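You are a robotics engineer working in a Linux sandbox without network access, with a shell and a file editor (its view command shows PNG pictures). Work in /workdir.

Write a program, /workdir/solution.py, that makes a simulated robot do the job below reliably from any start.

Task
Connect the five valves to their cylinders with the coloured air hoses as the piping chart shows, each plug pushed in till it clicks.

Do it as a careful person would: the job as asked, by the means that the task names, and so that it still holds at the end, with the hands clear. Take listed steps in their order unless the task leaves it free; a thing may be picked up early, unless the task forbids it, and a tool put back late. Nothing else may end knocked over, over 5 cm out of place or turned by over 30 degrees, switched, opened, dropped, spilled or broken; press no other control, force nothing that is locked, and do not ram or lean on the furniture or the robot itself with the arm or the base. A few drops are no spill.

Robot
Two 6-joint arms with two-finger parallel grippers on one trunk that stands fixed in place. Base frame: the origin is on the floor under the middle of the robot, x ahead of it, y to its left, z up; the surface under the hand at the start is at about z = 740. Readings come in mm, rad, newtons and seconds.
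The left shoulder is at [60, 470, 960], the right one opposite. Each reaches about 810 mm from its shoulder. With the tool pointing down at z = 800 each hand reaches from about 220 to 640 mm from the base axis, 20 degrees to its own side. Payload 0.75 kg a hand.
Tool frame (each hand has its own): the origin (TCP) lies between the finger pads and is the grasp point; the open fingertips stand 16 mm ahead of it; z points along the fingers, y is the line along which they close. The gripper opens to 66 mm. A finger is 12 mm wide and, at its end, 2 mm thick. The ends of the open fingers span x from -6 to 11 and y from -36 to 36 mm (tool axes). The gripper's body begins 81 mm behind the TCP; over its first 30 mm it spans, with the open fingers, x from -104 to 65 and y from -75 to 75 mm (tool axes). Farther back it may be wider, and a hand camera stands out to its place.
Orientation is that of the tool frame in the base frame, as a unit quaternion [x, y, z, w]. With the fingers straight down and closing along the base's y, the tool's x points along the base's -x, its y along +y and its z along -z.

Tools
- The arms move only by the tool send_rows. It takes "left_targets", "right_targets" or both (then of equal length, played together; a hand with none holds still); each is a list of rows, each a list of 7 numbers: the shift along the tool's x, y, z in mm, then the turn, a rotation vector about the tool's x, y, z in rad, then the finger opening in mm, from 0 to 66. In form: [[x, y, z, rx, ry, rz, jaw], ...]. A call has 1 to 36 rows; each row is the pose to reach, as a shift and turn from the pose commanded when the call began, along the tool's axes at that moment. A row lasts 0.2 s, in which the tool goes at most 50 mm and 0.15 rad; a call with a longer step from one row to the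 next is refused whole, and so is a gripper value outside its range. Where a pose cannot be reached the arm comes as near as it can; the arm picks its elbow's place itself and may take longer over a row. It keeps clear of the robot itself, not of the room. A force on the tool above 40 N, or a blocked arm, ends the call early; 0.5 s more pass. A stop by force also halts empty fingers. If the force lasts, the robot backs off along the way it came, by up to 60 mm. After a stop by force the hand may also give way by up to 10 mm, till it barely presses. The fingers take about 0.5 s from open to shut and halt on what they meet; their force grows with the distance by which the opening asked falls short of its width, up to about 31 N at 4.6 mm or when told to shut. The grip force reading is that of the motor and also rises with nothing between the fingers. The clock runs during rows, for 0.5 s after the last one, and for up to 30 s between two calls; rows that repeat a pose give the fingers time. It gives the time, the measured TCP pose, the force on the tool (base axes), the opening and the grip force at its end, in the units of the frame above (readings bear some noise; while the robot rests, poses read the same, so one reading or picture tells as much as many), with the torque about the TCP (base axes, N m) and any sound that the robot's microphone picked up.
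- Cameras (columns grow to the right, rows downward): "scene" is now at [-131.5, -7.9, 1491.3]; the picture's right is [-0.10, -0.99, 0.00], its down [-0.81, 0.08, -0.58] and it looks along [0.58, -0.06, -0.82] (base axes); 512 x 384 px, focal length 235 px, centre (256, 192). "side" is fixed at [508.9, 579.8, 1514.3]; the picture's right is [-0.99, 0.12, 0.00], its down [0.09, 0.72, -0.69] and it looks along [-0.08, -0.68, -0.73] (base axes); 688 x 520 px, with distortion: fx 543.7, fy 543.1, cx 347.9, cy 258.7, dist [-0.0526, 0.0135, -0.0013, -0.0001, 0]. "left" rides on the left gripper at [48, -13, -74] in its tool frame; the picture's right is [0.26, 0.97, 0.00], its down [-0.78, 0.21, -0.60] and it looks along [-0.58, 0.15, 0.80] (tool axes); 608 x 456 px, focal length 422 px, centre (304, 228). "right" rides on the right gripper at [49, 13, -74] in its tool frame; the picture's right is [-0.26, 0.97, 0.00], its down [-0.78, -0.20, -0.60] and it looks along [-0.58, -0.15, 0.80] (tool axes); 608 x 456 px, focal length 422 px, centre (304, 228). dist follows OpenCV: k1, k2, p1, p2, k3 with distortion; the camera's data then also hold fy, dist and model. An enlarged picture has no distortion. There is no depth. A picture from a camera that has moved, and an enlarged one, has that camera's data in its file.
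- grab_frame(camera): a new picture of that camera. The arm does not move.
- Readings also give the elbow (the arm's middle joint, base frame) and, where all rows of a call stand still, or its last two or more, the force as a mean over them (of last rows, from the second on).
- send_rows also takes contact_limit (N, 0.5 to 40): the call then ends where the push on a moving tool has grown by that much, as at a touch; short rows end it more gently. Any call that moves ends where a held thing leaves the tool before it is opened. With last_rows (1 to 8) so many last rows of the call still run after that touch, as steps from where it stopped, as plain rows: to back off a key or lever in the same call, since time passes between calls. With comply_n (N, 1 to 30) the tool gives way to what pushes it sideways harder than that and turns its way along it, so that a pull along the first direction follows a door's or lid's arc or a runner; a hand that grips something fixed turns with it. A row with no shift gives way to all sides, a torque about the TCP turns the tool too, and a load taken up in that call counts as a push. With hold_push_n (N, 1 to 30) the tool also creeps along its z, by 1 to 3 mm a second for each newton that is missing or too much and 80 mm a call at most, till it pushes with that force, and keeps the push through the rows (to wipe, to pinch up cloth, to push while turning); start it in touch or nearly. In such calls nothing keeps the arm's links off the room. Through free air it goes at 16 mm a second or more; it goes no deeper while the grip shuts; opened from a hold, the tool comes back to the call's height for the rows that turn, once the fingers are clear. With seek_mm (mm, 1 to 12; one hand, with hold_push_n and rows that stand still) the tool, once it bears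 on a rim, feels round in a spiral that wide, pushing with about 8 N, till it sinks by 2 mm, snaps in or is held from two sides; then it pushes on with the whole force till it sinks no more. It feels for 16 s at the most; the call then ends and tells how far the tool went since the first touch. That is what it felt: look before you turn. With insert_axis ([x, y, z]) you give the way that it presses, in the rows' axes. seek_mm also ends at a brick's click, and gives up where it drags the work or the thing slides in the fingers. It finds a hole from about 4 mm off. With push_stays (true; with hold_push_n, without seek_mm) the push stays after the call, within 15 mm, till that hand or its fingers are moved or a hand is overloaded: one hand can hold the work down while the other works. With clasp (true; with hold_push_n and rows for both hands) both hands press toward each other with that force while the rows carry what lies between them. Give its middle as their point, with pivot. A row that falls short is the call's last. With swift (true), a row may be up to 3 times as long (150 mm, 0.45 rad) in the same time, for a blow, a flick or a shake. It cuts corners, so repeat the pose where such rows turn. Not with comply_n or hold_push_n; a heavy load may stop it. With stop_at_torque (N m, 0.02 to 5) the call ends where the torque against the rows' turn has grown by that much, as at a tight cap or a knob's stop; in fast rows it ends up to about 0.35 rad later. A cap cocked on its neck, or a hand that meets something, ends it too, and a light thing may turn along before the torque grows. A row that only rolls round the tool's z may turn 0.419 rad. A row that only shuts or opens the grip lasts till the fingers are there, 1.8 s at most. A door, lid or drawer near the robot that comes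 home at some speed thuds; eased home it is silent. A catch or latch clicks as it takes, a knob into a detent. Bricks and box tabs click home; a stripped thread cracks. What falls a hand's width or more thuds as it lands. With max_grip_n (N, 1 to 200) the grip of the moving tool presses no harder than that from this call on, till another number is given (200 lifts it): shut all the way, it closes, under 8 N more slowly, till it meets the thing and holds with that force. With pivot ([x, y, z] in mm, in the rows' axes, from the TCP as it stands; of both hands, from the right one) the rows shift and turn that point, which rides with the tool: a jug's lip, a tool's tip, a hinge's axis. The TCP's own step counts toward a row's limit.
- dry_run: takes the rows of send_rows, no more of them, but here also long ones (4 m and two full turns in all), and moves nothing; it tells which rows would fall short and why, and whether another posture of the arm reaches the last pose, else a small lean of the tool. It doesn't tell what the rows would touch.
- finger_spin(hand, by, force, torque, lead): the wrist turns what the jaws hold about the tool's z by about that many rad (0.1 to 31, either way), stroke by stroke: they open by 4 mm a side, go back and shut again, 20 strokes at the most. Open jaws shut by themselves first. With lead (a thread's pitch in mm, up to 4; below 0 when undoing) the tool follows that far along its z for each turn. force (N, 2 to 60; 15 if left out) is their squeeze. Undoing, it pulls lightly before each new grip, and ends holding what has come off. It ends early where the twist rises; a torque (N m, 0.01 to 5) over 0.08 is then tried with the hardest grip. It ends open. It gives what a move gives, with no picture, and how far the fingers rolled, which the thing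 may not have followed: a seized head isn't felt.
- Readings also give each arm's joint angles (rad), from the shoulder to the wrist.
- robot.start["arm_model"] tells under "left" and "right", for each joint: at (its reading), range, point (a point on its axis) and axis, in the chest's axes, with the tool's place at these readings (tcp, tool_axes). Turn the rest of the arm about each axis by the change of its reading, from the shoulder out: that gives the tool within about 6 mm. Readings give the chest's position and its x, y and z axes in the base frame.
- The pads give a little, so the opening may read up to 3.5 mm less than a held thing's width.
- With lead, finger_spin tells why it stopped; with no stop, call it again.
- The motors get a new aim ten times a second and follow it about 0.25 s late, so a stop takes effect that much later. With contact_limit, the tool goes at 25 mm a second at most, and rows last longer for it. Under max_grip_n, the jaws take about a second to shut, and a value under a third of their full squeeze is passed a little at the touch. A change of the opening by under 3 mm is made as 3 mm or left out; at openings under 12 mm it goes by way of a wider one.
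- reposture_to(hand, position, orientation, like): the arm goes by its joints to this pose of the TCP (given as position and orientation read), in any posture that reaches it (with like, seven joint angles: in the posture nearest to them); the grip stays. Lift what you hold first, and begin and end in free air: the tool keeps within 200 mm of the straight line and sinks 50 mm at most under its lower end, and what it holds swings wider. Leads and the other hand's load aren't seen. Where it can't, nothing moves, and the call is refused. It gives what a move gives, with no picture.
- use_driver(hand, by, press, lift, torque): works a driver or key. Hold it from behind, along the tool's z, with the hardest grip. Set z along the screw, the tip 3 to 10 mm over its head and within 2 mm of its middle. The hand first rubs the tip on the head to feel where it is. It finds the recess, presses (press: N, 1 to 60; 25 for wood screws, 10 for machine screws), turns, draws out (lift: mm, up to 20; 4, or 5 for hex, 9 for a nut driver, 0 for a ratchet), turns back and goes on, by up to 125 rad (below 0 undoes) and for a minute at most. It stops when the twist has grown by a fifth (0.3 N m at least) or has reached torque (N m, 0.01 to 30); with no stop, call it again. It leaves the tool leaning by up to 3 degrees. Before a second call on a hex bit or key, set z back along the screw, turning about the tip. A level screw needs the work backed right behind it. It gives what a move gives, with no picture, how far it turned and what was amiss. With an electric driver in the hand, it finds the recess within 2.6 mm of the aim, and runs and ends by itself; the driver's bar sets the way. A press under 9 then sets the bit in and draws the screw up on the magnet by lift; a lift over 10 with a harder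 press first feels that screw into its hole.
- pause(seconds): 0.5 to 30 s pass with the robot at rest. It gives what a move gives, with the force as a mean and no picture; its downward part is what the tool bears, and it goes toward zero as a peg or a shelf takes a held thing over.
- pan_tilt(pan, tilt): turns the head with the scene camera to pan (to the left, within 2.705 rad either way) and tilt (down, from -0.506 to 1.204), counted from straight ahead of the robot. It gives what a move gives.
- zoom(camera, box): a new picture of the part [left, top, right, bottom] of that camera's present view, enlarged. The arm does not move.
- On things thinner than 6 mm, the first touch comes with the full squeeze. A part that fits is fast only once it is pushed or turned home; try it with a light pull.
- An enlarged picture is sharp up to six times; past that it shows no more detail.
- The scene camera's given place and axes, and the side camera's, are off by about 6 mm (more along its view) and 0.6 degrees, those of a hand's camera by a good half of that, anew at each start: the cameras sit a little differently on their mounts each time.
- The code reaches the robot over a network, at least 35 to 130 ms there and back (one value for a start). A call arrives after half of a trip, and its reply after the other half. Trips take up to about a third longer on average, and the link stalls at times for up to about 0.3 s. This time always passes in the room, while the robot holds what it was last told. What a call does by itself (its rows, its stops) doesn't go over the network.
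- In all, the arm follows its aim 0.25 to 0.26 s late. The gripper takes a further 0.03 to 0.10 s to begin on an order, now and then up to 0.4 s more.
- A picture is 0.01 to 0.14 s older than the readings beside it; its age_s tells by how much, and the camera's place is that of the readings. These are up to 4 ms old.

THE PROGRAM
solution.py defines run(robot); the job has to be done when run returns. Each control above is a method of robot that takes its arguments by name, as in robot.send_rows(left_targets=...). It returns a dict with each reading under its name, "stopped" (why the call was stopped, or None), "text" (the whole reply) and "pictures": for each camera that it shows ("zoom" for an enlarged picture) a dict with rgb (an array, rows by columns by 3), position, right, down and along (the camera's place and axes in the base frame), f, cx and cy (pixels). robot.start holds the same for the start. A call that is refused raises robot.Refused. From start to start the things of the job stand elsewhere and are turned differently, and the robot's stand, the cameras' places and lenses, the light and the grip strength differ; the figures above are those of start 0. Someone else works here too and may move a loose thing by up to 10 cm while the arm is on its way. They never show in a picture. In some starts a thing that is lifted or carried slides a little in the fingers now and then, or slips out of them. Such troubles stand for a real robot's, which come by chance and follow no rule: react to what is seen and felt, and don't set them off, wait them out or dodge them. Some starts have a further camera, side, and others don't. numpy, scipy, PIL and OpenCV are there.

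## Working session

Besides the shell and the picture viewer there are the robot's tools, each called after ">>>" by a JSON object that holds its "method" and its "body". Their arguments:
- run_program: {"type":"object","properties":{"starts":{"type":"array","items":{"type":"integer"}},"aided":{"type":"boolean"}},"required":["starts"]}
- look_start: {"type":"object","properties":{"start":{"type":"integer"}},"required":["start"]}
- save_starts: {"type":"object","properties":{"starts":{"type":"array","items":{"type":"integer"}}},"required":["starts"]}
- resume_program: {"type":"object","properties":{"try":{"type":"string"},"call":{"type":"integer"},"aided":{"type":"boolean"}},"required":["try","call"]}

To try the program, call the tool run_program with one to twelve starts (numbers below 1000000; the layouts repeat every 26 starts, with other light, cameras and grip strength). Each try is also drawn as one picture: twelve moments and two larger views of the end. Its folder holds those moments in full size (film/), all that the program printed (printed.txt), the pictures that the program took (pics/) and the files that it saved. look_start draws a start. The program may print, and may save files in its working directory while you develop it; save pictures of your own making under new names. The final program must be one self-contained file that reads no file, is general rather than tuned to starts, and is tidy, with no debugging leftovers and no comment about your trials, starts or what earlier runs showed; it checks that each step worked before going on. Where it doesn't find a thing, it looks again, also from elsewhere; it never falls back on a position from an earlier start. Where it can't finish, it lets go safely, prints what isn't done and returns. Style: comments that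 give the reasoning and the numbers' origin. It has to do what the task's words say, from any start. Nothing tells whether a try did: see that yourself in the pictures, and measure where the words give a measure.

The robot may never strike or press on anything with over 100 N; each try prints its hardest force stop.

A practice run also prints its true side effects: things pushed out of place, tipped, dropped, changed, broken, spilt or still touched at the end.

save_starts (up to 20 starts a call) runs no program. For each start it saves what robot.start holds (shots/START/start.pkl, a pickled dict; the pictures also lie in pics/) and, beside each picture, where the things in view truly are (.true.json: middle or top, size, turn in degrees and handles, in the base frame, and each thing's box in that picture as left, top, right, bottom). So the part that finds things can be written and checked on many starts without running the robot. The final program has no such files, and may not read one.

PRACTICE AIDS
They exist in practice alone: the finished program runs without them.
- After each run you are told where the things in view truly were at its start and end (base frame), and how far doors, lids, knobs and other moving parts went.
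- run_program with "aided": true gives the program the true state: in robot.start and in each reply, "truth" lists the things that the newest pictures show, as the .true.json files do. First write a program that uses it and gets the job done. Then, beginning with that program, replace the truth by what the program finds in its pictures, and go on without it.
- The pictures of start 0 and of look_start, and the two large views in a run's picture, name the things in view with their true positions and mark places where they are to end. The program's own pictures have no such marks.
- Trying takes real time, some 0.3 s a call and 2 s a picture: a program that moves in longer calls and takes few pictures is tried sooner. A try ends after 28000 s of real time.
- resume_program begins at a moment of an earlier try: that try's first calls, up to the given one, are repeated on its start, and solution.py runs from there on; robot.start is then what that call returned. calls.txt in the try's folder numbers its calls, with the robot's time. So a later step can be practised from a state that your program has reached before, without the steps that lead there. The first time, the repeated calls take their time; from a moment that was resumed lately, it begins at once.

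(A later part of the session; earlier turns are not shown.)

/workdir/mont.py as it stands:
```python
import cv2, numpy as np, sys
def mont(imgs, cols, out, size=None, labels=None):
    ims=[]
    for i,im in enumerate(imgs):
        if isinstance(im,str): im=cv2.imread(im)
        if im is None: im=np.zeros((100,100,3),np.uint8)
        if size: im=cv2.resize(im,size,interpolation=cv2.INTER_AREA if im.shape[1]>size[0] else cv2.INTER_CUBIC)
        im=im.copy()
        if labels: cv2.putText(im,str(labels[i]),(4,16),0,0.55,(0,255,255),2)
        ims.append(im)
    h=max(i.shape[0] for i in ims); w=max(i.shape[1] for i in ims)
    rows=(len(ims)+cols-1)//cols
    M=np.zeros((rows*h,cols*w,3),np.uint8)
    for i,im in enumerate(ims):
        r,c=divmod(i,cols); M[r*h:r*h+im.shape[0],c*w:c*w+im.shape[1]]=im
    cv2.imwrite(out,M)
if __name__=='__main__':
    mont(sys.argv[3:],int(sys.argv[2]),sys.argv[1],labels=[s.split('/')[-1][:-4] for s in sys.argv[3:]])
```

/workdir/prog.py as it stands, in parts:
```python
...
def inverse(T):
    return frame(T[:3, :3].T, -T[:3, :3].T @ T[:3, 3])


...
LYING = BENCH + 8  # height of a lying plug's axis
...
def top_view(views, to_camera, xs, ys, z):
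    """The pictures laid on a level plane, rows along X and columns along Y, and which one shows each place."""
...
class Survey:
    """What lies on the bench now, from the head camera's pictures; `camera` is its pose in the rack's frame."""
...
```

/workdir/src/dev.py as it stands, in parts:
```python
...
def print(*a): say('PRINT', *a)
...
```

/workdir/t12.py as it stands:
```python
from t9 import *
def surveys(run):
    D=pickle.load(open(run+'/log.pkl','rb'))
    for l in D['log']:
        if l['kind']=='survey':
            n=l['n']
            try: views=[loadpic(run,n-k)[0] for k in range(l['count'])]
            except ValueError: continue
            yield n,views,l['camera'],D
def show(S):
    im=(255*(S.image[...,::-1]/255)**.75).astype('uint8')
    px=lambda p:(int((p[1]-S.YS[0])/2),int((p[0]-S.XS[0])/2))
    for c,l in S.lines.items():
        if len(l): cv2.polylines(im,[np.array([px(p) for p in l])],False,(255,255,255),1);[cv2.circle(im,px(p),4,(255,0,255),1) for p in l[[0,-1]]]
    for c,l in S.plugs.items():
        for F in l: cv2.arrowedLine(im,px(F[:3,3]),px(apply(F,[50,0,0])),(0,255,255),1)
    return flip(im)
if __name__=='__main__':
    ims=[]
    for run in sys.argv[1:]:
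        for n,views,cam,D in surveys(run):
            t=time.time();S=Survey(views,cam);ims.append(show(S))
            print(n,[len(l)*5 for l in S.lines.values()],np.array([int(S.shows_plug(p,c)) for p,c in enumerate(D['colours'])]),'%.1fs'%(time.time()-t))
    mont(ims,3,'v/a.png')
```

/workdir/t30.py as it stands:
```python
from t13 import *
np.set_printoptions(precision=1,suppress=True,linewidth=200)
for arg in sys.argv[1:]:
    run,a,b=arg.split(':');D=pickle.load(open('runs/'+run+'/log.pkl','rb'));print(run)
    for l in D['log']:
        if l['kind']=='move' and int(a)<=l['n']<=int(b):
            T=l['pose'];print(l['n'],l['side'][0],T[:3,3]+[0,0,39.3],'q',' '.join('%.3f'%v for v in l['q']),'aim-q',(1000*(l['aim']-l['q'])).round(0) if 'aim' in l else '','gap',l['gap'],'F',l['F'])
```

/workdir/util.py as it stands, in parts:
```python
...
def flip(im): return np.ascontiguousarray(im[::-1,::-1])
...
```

View /workdir/v/a.png

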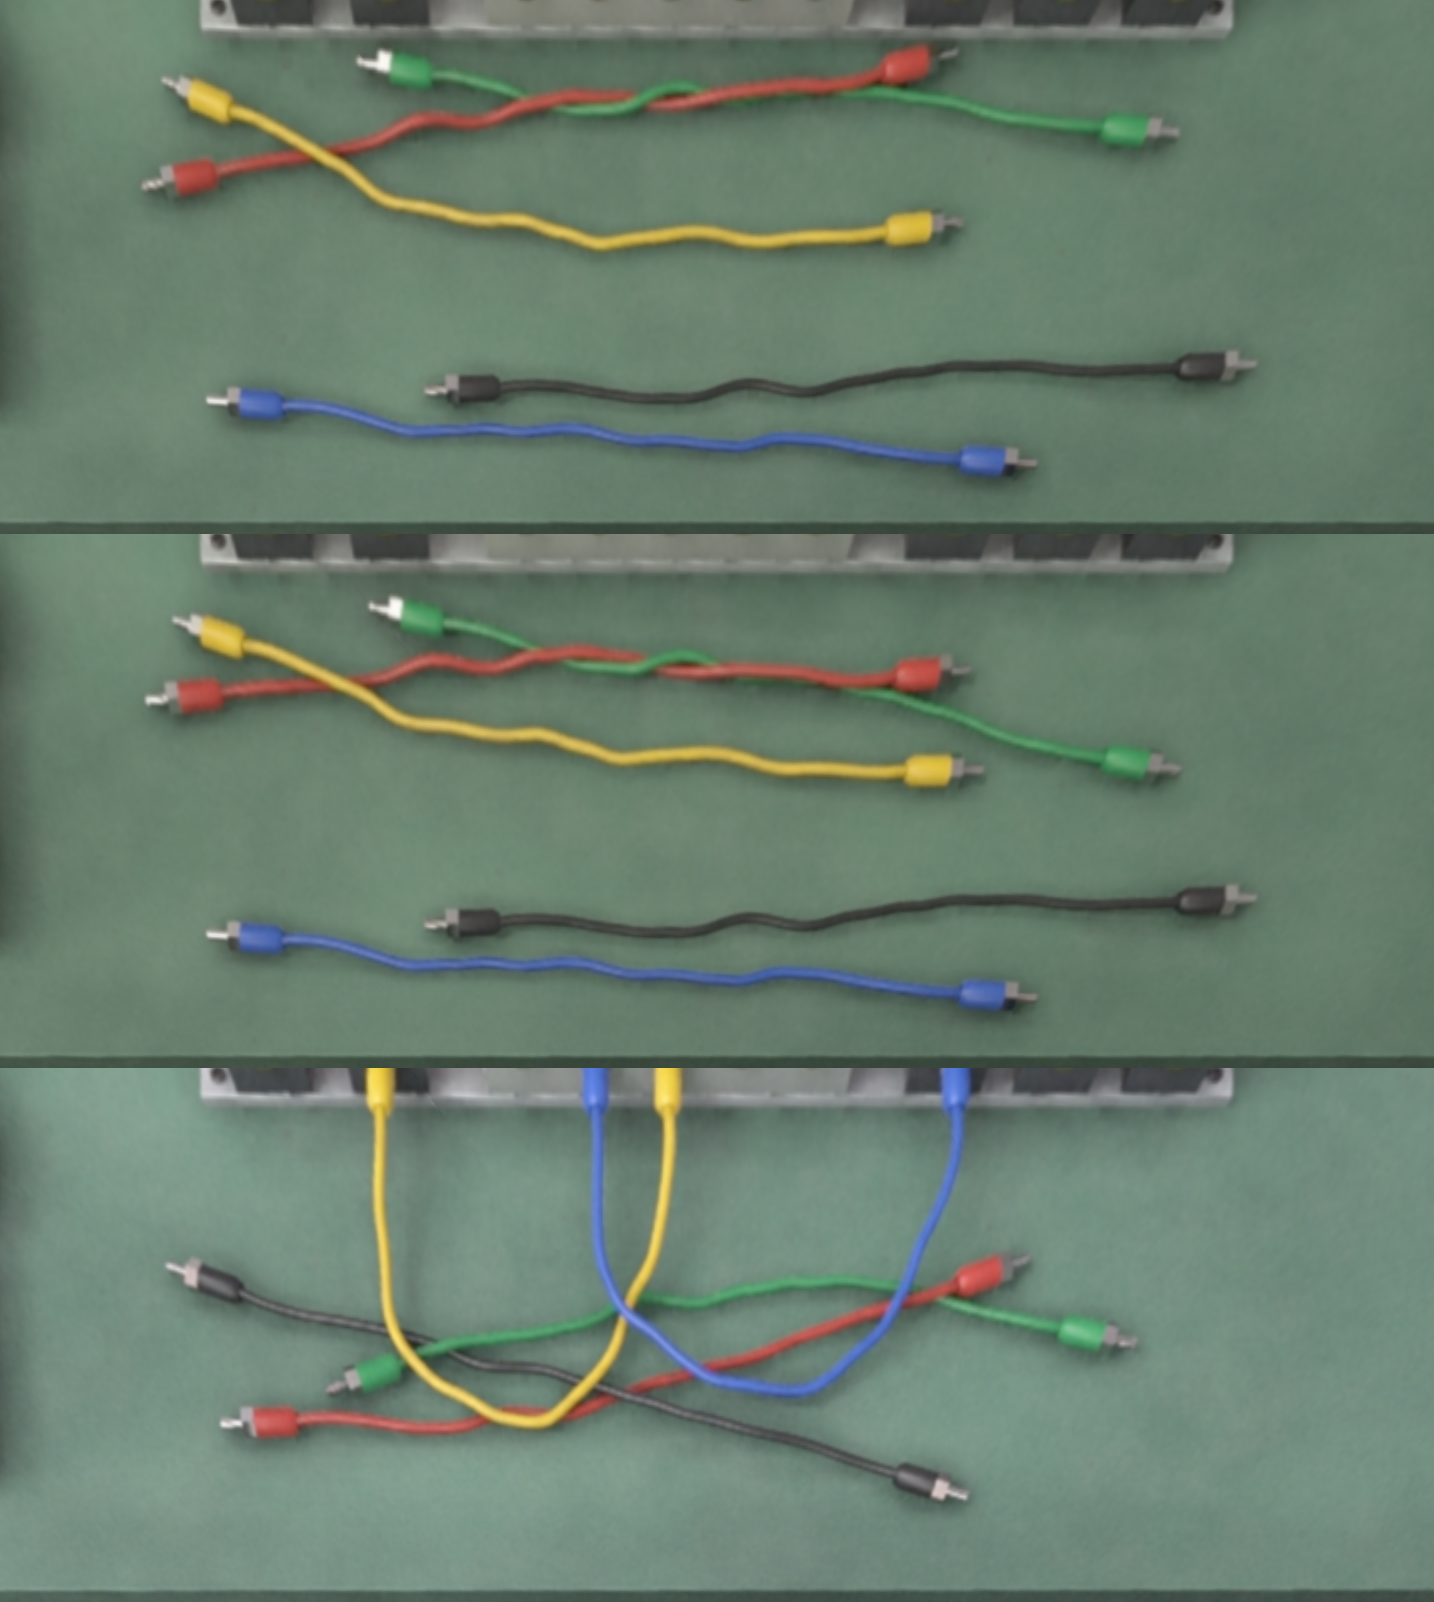

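```bash
cd /workdir && cat > t41.py <<'E'
from t13 import *
runs=['032_start%d'%s for s in range(52,64)]+['030_start38']+['028_start%d'%s for s in range(13,25)]+['030_start51']
ims=[]
for k,run in enumerate(runs):
    g=surveys('runs/'+run);next(g);n,views,cam,D=next(g)
    S=Survey(views,cam);print(k,' '.join('%s<%s'%(c,','.join(o)) for c,o in S.over.items() if o))
    im,_=top_view(views,inverse(cam),np.arange(-300,20,1.),np.arange(-460,380,1.),LYING);im=flip((255*(im[...,::-1]/255)**.75).astype('uint8'));cv2.putText(im,str(k),(3,25),0,.9,(255,255,255),2)
    if any(S.over.values()): ims.append(im)
mont(ims,3,'v/a.png')
E
python3 t41.py
```

```text
0 
1 
2 red<green
3 yellow<green green<black black<red
4 
5 red<black blue<black yellow<black green<black black<blue,green
6 red<yellow,green green<red
7 red<yellow yellow<red
8 green<black
9 red<black green<red black<green,red
10 
11 red<yellow
12 red<black
13 red<yellow
14 yellow<black green<black,red black<red
15 yellow<green,red
16 
17 green<red
18 yellow<black green<black black<green,red
19 blue<green black<blue,green
20 red<green yellow<red
21 
22 green<yellow
23 red<green green<yellow
24 red<green green<yellow
25 blue<black
```

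View /workdir/v/a.png

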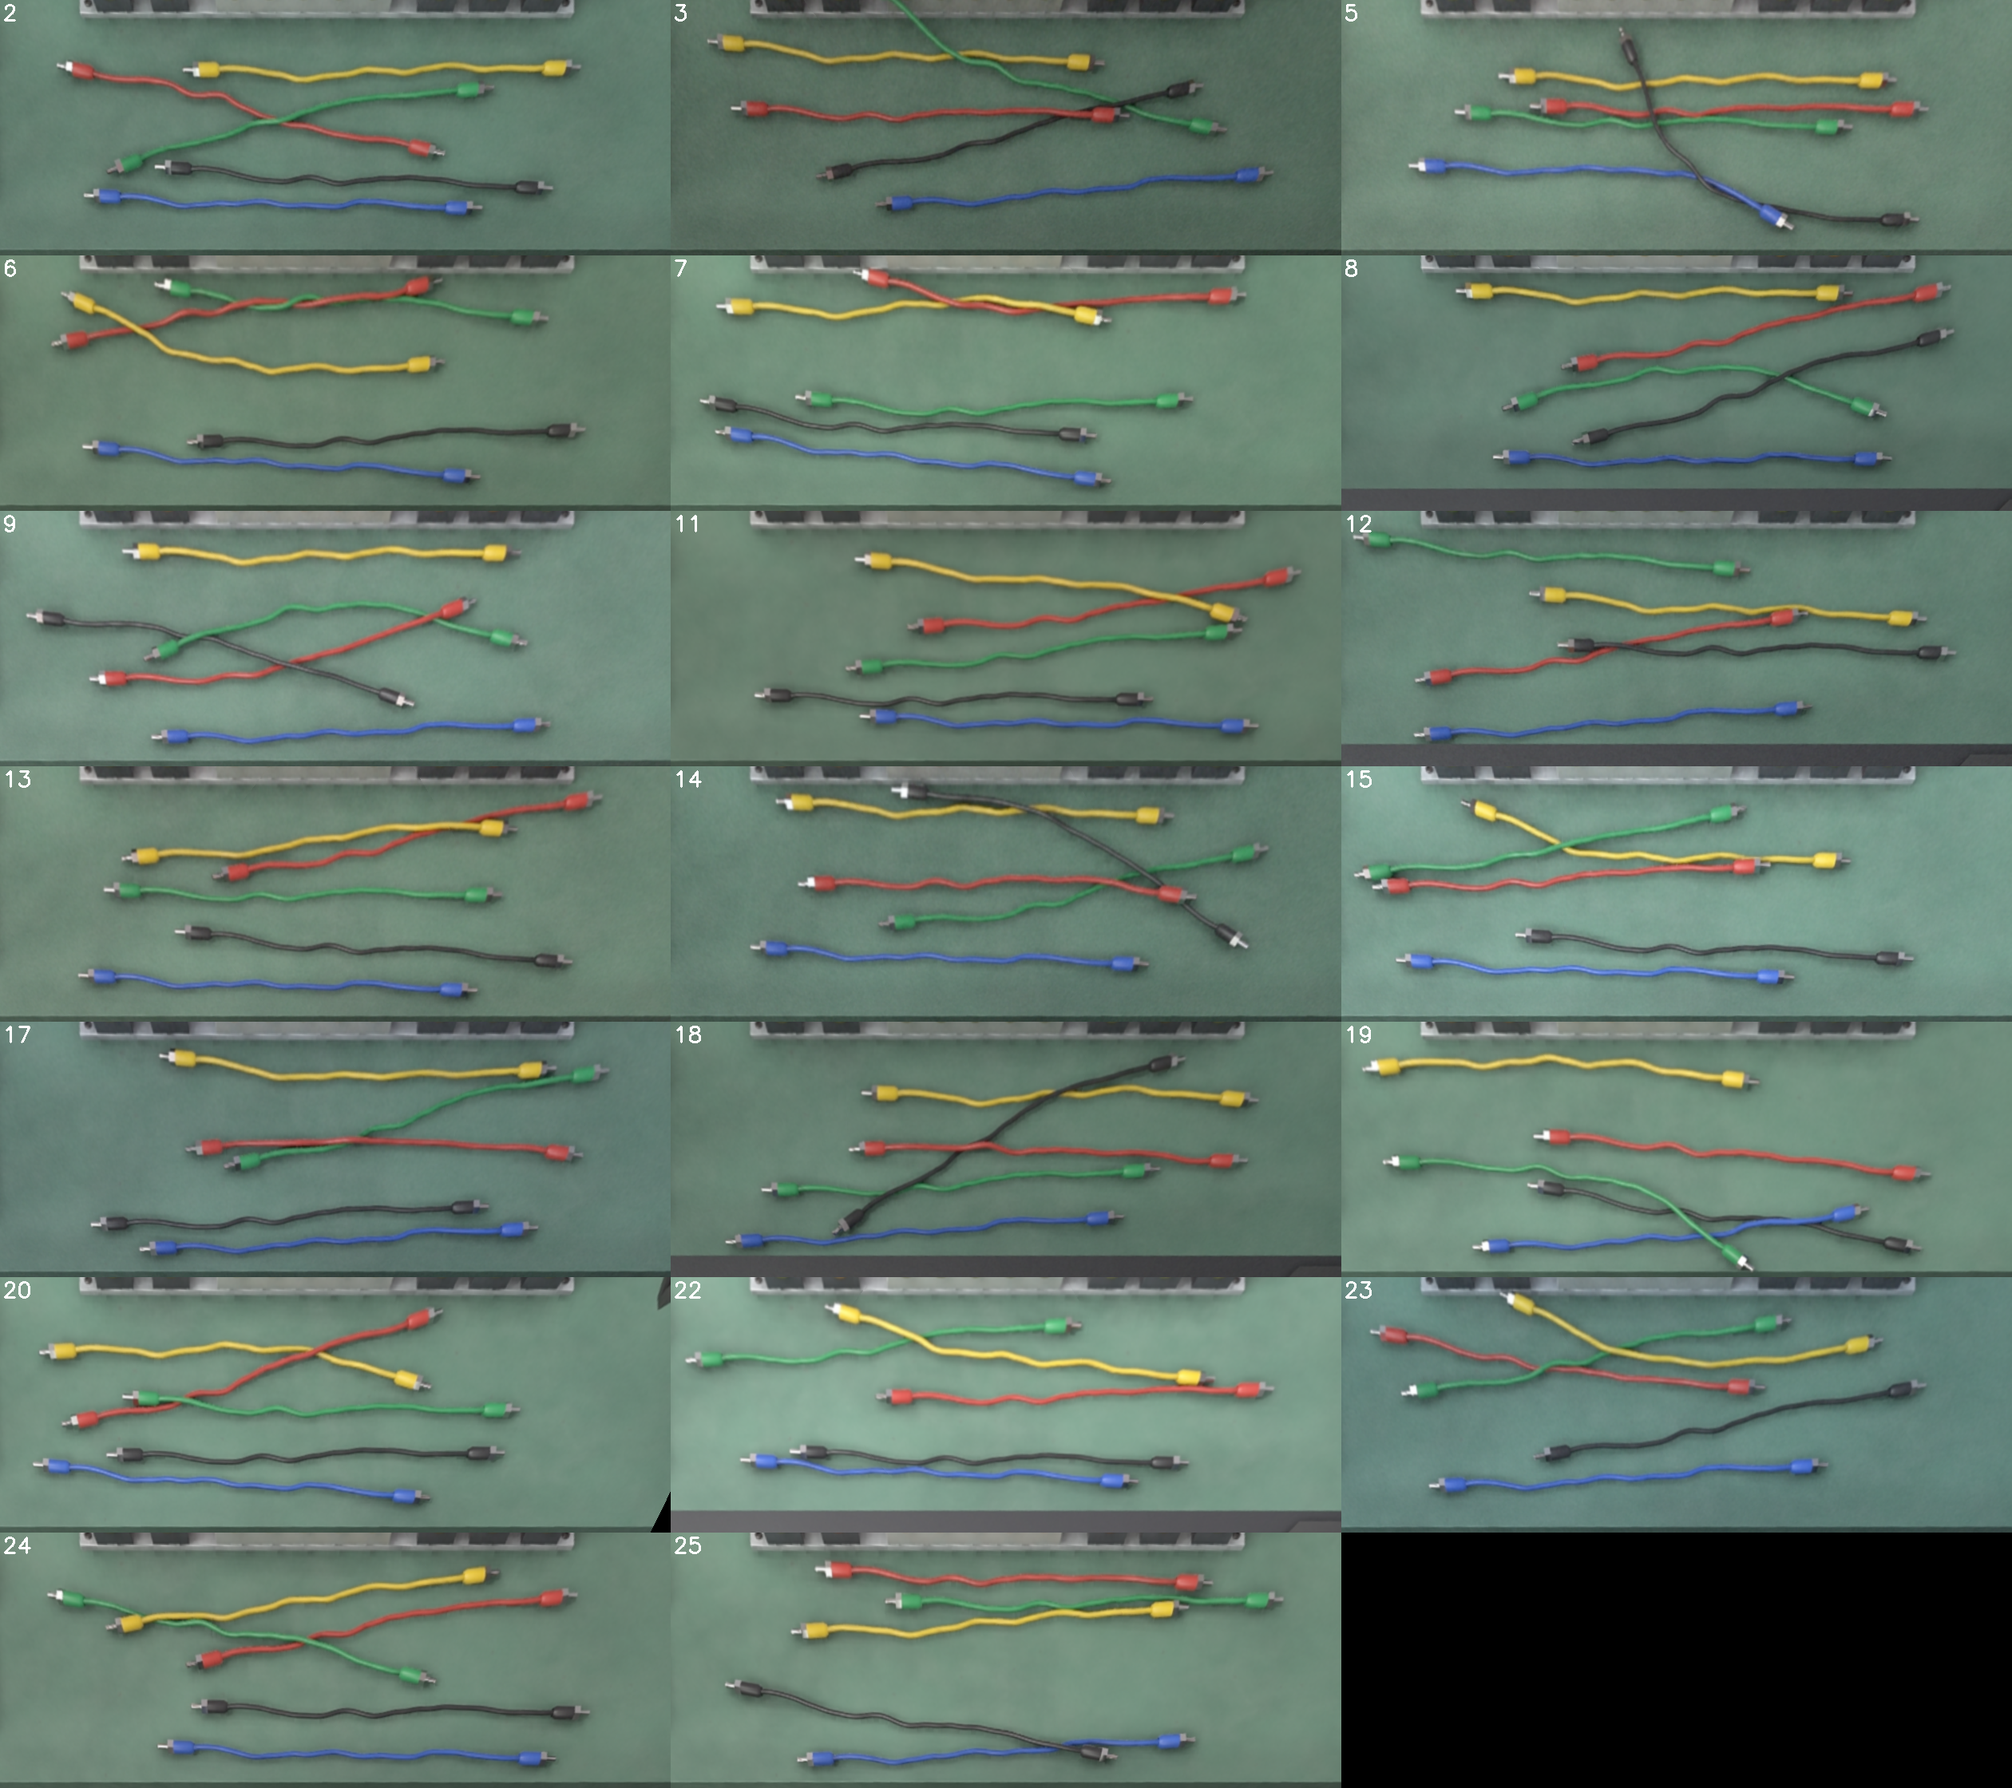

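```bash
cd /workdir && awk -F'[][ ]' '$2>=214 && $2<=304' runs/032_start58/dev.txt | grep -v "     tip\|search" | cut -c1-170; python3 t30.py 032_start58:219:231 032_start58:263:277 | cut -c1-32,70-; ./sum.sh runs/032_start{52,53,54,55,56,57,59,60,62,63} | grep -v "c-\?[0-9]* PLUG\( far \[[-0-9 ]*\]\)\?\( x\)\? + OK$"
```

```text
[214 364s] TAKE right black LIFT [-142.  -378.1  -31.3] yaw -69 pitch 0.0 lean 40 roll 0   crowd 0.00 cost -188
[216 373s]  spot [-138.5 -385.2  -39. ] yaw -69 pitch -4.4 moved [ 3.6 -7.1 -7.7]
[218 375s]  spot NONE
[229 388s] PRINT Setback with the black hose for LIFT: something is in the way of a finger
[236 398s] TAKE right black LIFT [-141.6 -378.5  -31.3] yaw -69 pitch 0.0 lean 20 roll 0   crowd 0.00 cost -129
[238 406s]  spot [-139.4 -380.4  -34.9] yaw -68 pitch 2.6 moved [ 2.3 -2.  -3.6]
[240 408s]  spot [-139.9 -379.5  -33.6] yaw -68 pitch 2.5 moved [-0.6  0.9  1.3]
[248 419s]  took gap 14.2 held [ 4.6  0.  11.3] lean 20.0 skew 0.0
[248 419s] LAY [-115.  -298.5  -31.3] yaw -69 pitch 0.0 
[249 421s]   carried [-115.4 -299.4   -1.3] err [-0.3 -1.1  2.5] F [0.7 0.2 3. ]
[258 432s] TAKE right black LIFT [-176.2 -347.7  -31.3] yaw -74 pitch 0.0 lean 40 roll 0   crowd 0.65 cost -103
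[260 440s]  spot NONE
[262 442s]  spot [-175.4 -343.9  -30. ] yaw -74 pitch 0.2 moved [0.9 3.9 1.3]
[264 446s]  spot [-174.5 -349.   -32.8] yaw -74 pitch 1.1 moved [ 0.9 -5.1 -2.9]
[275 459s] PRINT Setback with the black hose for LIFT: something is in the way of a finger
[282 469s] TAKE right black LIFT [-175.3 -351.2  -31.3] yaw -74 pitch 0.0 lean 20 roll 0   crowd 0.50 cost -43
[284 477s]  spot [-172.9 -353.2  -35.3] yaw -73 pitch 2.6 moved [ 2.5 -2.  -4. ]
[286 479s]  spot [-173.3 -351.3  -33.5] yaw -72 pitch 2.7 moved [-0.4  1.8  1.8]
[297 492s] PRINT Setback with the black hose for LIFT: something is in the way of a finger
[304 500s] TAKE right black LIFT [-197.4 -257.8  -31.3] yaw -82 pitch 0.0 lean 0 roll 0  BARE crowd 0.00 cost 44
032_start58
219 r [-143.  -375.8   22.8] q 0im-q [ -2.  -5. -12.   2.   1.  -3.] gap 27.4 F [-3.6, -0.3, 3.4]
220 r [-143.  -376.1   17.7] q 0im-q [-1. -4. -9.  0. -1. -1.] gap 27.1 F [-4.1, -1.5, 5.4]
221 r [-142.5 -376.2   17.3] q 0im-q [ -2.   9. -14.  -2.  -9.   4.] gap 27.4 F [-13.7, 0.5, 24.5]
222 r [-142.6 -376.1   17.4] q 0im-q [ -2.  -0. -12.   5.  -7.  -4.] gap 27.4 F [-11.2, -0.1, 17.9]
223 r [-142.6 -376.1   17.5] q 0im-q [ -2.  -4. -11.   6.  -5.  -8.] gap 27.4 F [-9.3, -0.1, 15.8]
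224 r [-142.6 -375.9   17.7] q 0im-q [ -1. -14.  -8.   9.  -0.  -9.] gap 27.1 F [-3.1, 0.3, 3.7]
225 r [-142.1 -375.7   17.7] q 0im-q [ -0. -15.  -6.   7.  -0.  -7.] gap 18.8 F [-1.9, 0.6, 0.8]
226 r [-141.7 -375.4   17.5] q 0im-q [ 1. -7. -7.  3. -2. -4.] gap 19.1 F [-3.7, -0.7, 5.7]
227 r [-141.4 -375.1   17.6] q 0im-q [ 1. -3. -5.  0. -4.  2.] gap 19.1 F [-4.2, -1.1, 8.0]
228 r [-141.3 -375.1   17.6] q 0im-q [ 0. -2. -2. -1. -7.  5.] gap 19.5 F [-4.0, -0.5, 10.9]
229 r [-141.3 -375.1   17.6] q 0im-q [  1. -10.  -1.   5.  -3.  -4.] gap 19.5 F [-3.1, -0.3, 7.1]
230 r [-141.4 -375.1   17.7] q 0im-q [  0. -13.  -3.  -4.   2.   4.] gap 19.5 F [-1.8, 2.5, 2.7]
231 r [-141.7 -375.1   17.8] q 0im-q [ -1. -13.  -3.  -5.   0.   7.] gap 27.1 F [-1.9, -0.2, 0.7]
032_start58
263 r [-182.  -323.5   41.5] q 0im-q [  3.  -1. -12.  -4.  -2.  -1.] gap 27.1 F [-2.3, -1.1, 3.7]
265 r [-177.6 -337.2   29. ] q 0im-q [-2.  0. -1. -6.  4.  1.] gap 27.1 F [1.1, 1.3, 2.9]
266 r [-177.6 -338.2   23.5] q 0im-q [-1. -1. -3. -5.  3.  2.] gap 27.1 F [-0.4, 1.7, 5.1]
267 r [-177.1 -337.6   21.9] q 0im-q [-10.   6.  -6.   6. -10.  15.] gap 27.7 F [-5.1, 1.2, 22.0]
268 r [-177.2 -337.5   22.1] q 0im-q [-10.  -0.  -5.  10.  -7.   9.] gap 27.7 F [-4.3, 1.6, 17.1]
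269 r [-177.3 -337.5   22.2] q 0im-q [-11.  -4.  -4.  10.  -7.   6.] gap 27.4 F [-3.9, 1.5, 14.1]
270 r [-177.3 -337.5   22.7] q 0im-q [ -9. -12.  -2.  12.  -2.  -1.] gap 27.1 F [-0.5, 2.1, 6.6]
271 r [-179.  -338.3   22.8] q 0im-q [ -8. -10.  -5.   5.  -2.   1.] gap 19.5 F [0.8, 4.2, 5.6]
272 r [-178.9 -338.3   22.8] q 0im-q [ -9.  -3. -11.   3.  -3.   2.] gap 19.5 F [-3.6, 1.7, 10.1]
273 r [-178.7 -338.3   22.8] q 0im-q [-10.   0. -15.   4.  -2.   3.] gap 19.8 F [-5.6, 0.2, 11.6]
274 r [-178.1 -338.1   22.7] q 0im-q [-10.   1. -17.   3.  -1.   2.] gap 19.8 F [-7.6, -1.0, 12.4]
275 r [-178.  -338.1   22.7] q 0im-q [ -8.  -7. -14.   4.   4.   2.] gap 19.8 F [-6.5, -0.9, 8.5]
276 r [-178.  -338.1   22.9] q 0im-q [ -1. -13.  -2.  -2.   0.  -2.] gap 19.5 F [0.5, 1.0, 4.7]
277 r [-177.5 -338.1   23.1] q 0im-q [ -1. -13.  -3.   2.   0.  -2.] gap 27.4 F [2.0, 1.5, 1.5]
== runs/032_start52
34 L yellow C [-33 163] 88 l0 r36 back cr 0.00 c4 STOP !stopped in row 4 (left hand): the held thing 
56 L yellow C [-23 163] 84 l0 r36 back cr 0.00 c-10 LAY [-115 203] 84 
361 L red A [-142 107] 101 l0 r0 cr 0.00 c244 LAY [-115 67] 26 
381 L red A [-116 88] 59 l40 r-24 cr 0.00 c97 !something is in the way of a finger
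514 R blue B [-244 -181] -91 l40 r0 cr 0.00 c272 PLUG far [-150 -298] x x !the plug sits badly in the fingers LAY [-150 82] 70 
== runs/032_start53
31 L yellow C [-63 129] 94 l0 r-18 cr 0.00 c73 LAY [-115 249] 94 
126 L yellow L2 [-172 329] 79 l40 r0 cr 0.00 c-200 PLUG x x + OK
368 R green L4 [-165 -424] -75 l40 r0 cr 0.00 c-197 PLUG STOP x + OK
454 R blue B [-252 -183] -92 l40 r0 cr 0.53 c342 !something is in the way of a finger
476 R blue B [-252 -183] -92 l20 r0 cr 0.48 c240 LAY [-193 -263] -92 
== runs/032_start54
31 R green E [-92 -216] -86 l40 r0 cr 0.00 c129 PLUG far [-150 -424] x x + OK
273 L yellow C [-69 127] 94 l0 r-18 cr 0.00 c160 LAY [-115 167] 69 
537 R blue L3 [-165 -293] -71 l40 r0 cr 0.00 c-200 PLUG x x + OK
== runs/032_start55
229 L yellow C [-35 308] 87 l20 r0 back cr 0.00 c75 LAY [-115 308] 87 
250 L yellow C [-118 310] 112 l0 r0 cr 0.00 c-9 LAY [-167 350] 112 
435 R yellow C [-172 -175] -81 l40 r0 cr 1.00 c-70 !something is in the way of a finger
457 R yellow C [-188 -77] -87 l0 r0 BARE cr 0.00 c-1 LAY [-193 42] -87 
== runs/032_start56
31 L red A [-40 115] 87 l0 r36 back cr 0.00 c95 LAY [-167 235] 87 
436 L yellow C [-113 209] 93 l0 r0 BARE cr 0.00 c258 LAY [-115 169] 93 
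== runs/032_start57
31 L red A [-113 119] 91 l0 r0 cr 0.17 c230 LAY [-115 279] 91 
57 R black D [-256 -320] -90 l40 r0 cr 0.00 c198 PLUG far [-150 -382] <heard: thud> x + OK
170 L red A [-112 281] 95 l40 r-12 cr 0.00 c38 PLUG far [-130 354] STOP x + OK
309 R blue B [-138 -100] 80 l20 r0 cr 1.00 c277 !something is in the way of a finger
330 R blue B [-133 -102] 76 l40 r0 cr 1.00 c170 !something is in the way of a finger
352 R blue B [-176 -460] -82 l15 r0 BARE cr 0.00 c161 LAY [-167 -380] -82 
467 R green E [-130 -228] -76 l40 r0 cr 1.00 c262 !it is not where it was
478 R green E [-130 -228] -76 l20 r0 cr 1.00 c145 !it is not where it was
489 R green E [-129 -228] -75 l40 r0 cr 1.00 c225 !it is not where it was
500 R green E [-130 -228] -76 l40 r-12 cr 1.00 c284 !it is not where it was
511 R yellow C [-78 157] 84 l40 r0 cr 0.00 c282 LAY [-141 157] 34 
== runs/032_start59
200 L yellow L2 [-148 341] 75 l20 r0 cr 1.00 c-80 LAY [-115 301] 75 
359 L red A [-41 409] 24 l20 r36 cr 0.00 c310 LAY [-115 329] 24 
531 R black LIFT [-162 -377] -71 l40 r0 cr 0.00 c-194 PLUG x x + OK
== runs/032_start60
31 L yellow C [-25 212] 91 l0 r36 back cr 0.00 c-78 LAY [-115 212] 91 
113 L yellow L2 [-179 339] 78 l40 r0 cr 0.00 c-200 PLUG x x x + OK
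212 L red A [-114 81] 104 l0 r0 cr 0.00 c120 LAY [-115 121] 54 
326 R red A [-139 -8] 92 l0 r0 BARE cr 0.75 c260 LAY [-219 71] 92 
454 R green E [-151 -286] -102 l40 r0 cr 0.00 c146 PLUG far [-150 -424] x x + OK
600 R blue B [-233 -287] -86 l40 r-24 cr 0.00 c282 PLUG far [-150 -298] STOP + OK
== runs/032_start62
31 L yellow C [-34 314] 93 l0 r0 back cr 0.00 c-68 LAY [-115 314] 93 
202 L yellow L2 [-159 330] 70 l40 r0 cr 0.00 c-200 PLUG x x + OK
278 L red A [-117 198] 94 l20 r0 cr 0.00 c192 LAY [-115 238] 94 
303 L red A [-117 238] 96 l40 r-12 cr 0.00 c28 PLUG far [-130 354] x x + OK
== runs/032_start63
80 R green L4 [-188 -414] -77 l40 r0 cr 0.00 c-200 PLUG x x + OK
158 L yellow C [-43 124] 87 l0 r36 back cr 0.00 c182 LAY [-141 204] 87 
185 L red A [-125 60] 98 l0 r0 cr 0.00 c198 LAY [-115 260] 98 
303 L yellow C [-147 202] 91 l40 r-12 cr 0.00 c201 PLUG far [-150 340] STOP STOP x x STOP !stopped in row 2 (left hand): the force on th STOP LAY [-150 0] -70  STOP LAY [-150 -40] -70 
437 L yellow C [-197 340] 87 l40 r0 cr 0.00 c83 PLUG far [-150 340] !something holds the hand back LAY [-195 339] 85 
459 L yellow C [-197 381] 101 l40 r0 cr 0.00 c112 PLUG far [-150 340] !something holds the hand back LAY [-194 381] 100 
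```

```bash
cd /workdir && awk -F'[][ ]' '$2>=303 && $2<=482' runs/032_start63/dev.txt | grep -v "     tip\|search" | cut -c1-190 | sed 's/the readings are from after the stop.*//' | head -90; python3 mont.py v/a.png 3 $(ls runs/032_start63/d*_survey.jpg | sed -n '6,14p')
```

```text
[303 477s] TAKE left yellow VALVE C [-147.4  202.8  -31.3] yaw 91 pitch 0.0 lean 40 roll -12   crowd 0.00 cost 201
[305 486s]  spot [-145.9  202.4  -32. ] yaw 91 pitch 0.7 moved [ 1.5 -0.4 -0.7]
[307 489s]  spot [-146.   202.4  -31.6] yaw 91 pitch 0.4 moved [-0.1 -0.1  0.4]
[319 504s]  took gap 14.0 held [ 5.1  0.  13.8] lean 38.6 skew -0.0
[319 504s] PLUG yellow VALVE C -12.0 far [-150.   340.   -31.3]
[320 504s]  felt held [ 4.8  0.  14.5] lean 38.5 skew 0.2 share 0.95
[321 509s]   carried [-150.3  402.4  109.2] err [ 1.3 -0.3 -1.4] F [ 7.8 -5.3 -1.7]
[322 514s]   carried [-148.8  362.   452.3] err [-1.7  3.2  1.7] F [ -6.5   6.3 -10.1]
[323 518s]   carried [-89.9 304.  448.7] err [ 0.2 -2.6 -1.9] F [ 5.3 -5.9  6.3]
[324 524s]   carried [-132.5  222.6  452.2] err [0.4 2.7 1.4] F [-8.2  3.5 -9.3]
[326 529s]   carried [-131.8  221.3  375.5] err [ 1.3  1.3 -0.2] F [ 9.9 -2.3  5.3]
[327 533s]   carried [-110.1    7.6  231.5] err [-5.1 -2.3  2.8] F [-8.8 10.4 -3.4]
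[328 537s]   carried [-77.5 -32.3 118.7] err [ 2.5 -2.3  2. ] F [-9.1 14.6 -1.6]
[329 541s]   carried [-84.2   2.2  -4.5] err [ 0.3  2.  -6.4] F [-0.2  0.8  3.6]
[330 541s]   align tip [-61.7   2.   -4. ] dir 0.5 -0.0 held [ 4.9  0.  14.6] lean 38.2 skew 0.3 share 0.71 rack True fix [-0.1  0.3 -0.6] [ 0. -0.  0.]
[335 546s]   align tip [-15.8   0.5  -0.6] dir -0.0 -0.2 held [ 4.9  0.  14.6] lean 38.0 skew 0.4 share 0.91 rack True fix [-0.2 -0.1 -0.4] [ 0.  -0.1 -0. ]
[338 548s]   align tip [-7.   0.3  0.8] dir -0.1 -0.2 held [ 4.9  0.  14.6] lean 37.9 skew 0.4 share 0.88 rack True fix [-0.2 -0.2 -0.7] [-0.  -0.2 -0. ]
[341 551s]   touch [ 0.7 -0.7 -0.3]
[350 562s] STOPPED stopped in row 3 (left hand): the force on the tool passed its limit at 40 N (
[355 567s]   align tip [-62.1   1.7  -2.7] dir -0.1 -0.1 held [ 4.9  0.1 14.6] lean 37.9 skew 0.2 share 0.65 rack True fix [-0.1  0.2 -0.6] [-0.1 -0.2 -0. ]
[360 572s]   align tip [-19.3   1.   -0.7] dir -0.1 0.4 held [ 4.9  0.2 14.6] lean 37.7 skew 0.2 share 0.86 rack True fix [-0.4  0.  -0.4] [-0.1 -0.2 -0. ]
[363 574s]   align tip [-8.2 -0.9 -0.6] dir -0.3 0.6 held [ 4.9  0.2 14.6] lean 37.5 skew 0.1 share 0.88 rack True fix [-0.3  0.1 -0.3] [-0.1 -0.2 -0.1]
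[366 578s]   touch [ 0.9 -0.5 -0.8]
[374 588s] STOPPED stopped in row 3 (left hand): the force on the tool passed its limit at 40 N (
[379 593s]   align tip [-62.8   0.6   3. ] dir 0.2 4.6 held [ 5.3  0.  14.3] lean 33.1 skew -0.4 share 0.73 rack True fix [-0.4  0.2 -0.9] [ 0.  -0.2 -0.1]
[384 599s]   align tip [-19.9  -0.3  12.3] dir -0.1 1.0 held [ 5.3  0.  14.3] lean 32.9 skew -0.4 share 0.79 rack True fix [-0.3 -0.  -0.4] [-0.  -0.2 -0.1]
[387 601s]   align tip [-8.2 -0.5  7. ] dir -0.1 1.1 held [ 5.3  0.  14.3] lean 32.7 skew -0.4 share 0.83 rack True fix [-0.3  0.  -0.5] [-0.  -0.2 -0.1]
[390 604s]   touch [-0.2 -1.7  4.5]
[394 609s]   push False f 11.0 depth 0.0 lag0 -91
[399 614s]   align tip [-61.5  -2.4   4.9] dir -0.3 0.4 held [ 5.3  0.  14.3] lean 32.6 skew -0.3 share 0.71 rack True fix [-0.1  0.1 -0.8] [ 0.  -0.1 -0.1]
[404 619s]   align tip [-18.7  -0.4  -1.4] dir 0.1 0.2 held [ 5.3  0.  14.3] lean 32.6 skew -0.2 share 0.81 rack True fix [-0.2 -0.1 -0.3] [-0.  -0.1 -0.1]
[407 622s]   align tip [-9.  -0.4 -0.3] dir 0.2 0.2 held [ 5.3  0.  14.3] lean 32.5 skew -0.2 share 0.82 rack True fix [-0.2 -0.  -0.3] [-0.  -0.2 -0.2]
[410 625s]   touch [ 0.8 -0.   1. ]
[419 636s]   push False f 20.0 depth 8.9 lag0 -121
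[423 640s] STOPPED stopped in row 2 (left hand): the force on the tool passed its limit at 40 N (
[423 640s] PRINT Setback with the yellow hose for VALVE C: stopped in row 2 (left hand): the force on the tool passed its limit at 40 N (
[425 643s] STOPPED stopped in row 3 (left hand): the force on the tool passed its limit at 40 N (
[425 643s] LAY [-150.     0.   -31.3] yaw -70 pitch 0.0 
[426 644s] STOPPED stopped in row 3 (left hand): the force on the tool passed its limit at 40 N (
[426 644s] LAY [-150.   -40.   -31.3] yaw -70 pitch 0.0 
[428 653s]   carried [-151.3  -39.9  -12.4] err [-1.   1.3 -8.5] F [-1.2  1.7  3.8]
[437 663s] TAKE left yellow VALVE C [-197.6  340.   -31.3] yaw 87 pitch 0.0 lean 40 roll 0   crowd 0.00 cost 83
[439 671s]  spot [-195.1  339.7  -31.2] yaw 85 pitch 0.7 moved [ 2.5 -0.3  0.1]
[441 673s]  spot [-195.1  339.1  -31. ] yaw 85 pitch 0.4 moved [ 0.  -0.6  0.2]
[449 683s]  took gap 13.3 held [3.9 0.  9.8] lean 40.8 skew -0.0
[449 683s] PLUG yellow VALVE C -18.0 far [-150.   340.   -31.3]
[450 683s]  felt held [3.7 0.  9.7] lean 39.4 skew -0.5 share 0.92
[451 687s] PRINT Setback with the yellow hose for VALVE C: something holds the hand back
[452 688s] LAY [-195.1  339.1  -31. ] yaw 85 pitch 0.4 
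[459 699s] TAKE left yellow VALVE C [-197.1  381.8  -31.3] yaw 101 pitch 0.0 lean 40 roll 0   crowd 0.00 cost 112
[461 707s]  spot [-194.8  381.6  -31.3] yaw 100 pitch 0.7 moved [ 2.3 -0.2  0. ]
[463 710s]  spot [-194.6  381.2  -30.8] yaw 100 pitch 0.3 moved [ 0.2 -0.5  0.5]
[471 720s]  took gap 13.3 held [ 2.8  0.  10.9] lean 40.0 skew 0.0
[471 720s] PLUG yellow VALVE C -18.0 far [-150.   340.   -31.3]
[472 720s]  felt held [ 2.4  0.  11.4] lean 40.4 skew -0.4 share 0.83
[473 723s] PRINT Setback with the yellow hose for VALVE C: something holds the hand back
[474 725s] LAY [-194.6  381.2  -30.8] yaw 100 pitch 0.3 
[481 736s] TAKE left yellow VALVE C [-122.1  -20.1  -31.3] yaw -80 pitch 0.0 lean 40 roll 0   crowd 0.00 cost 257
```

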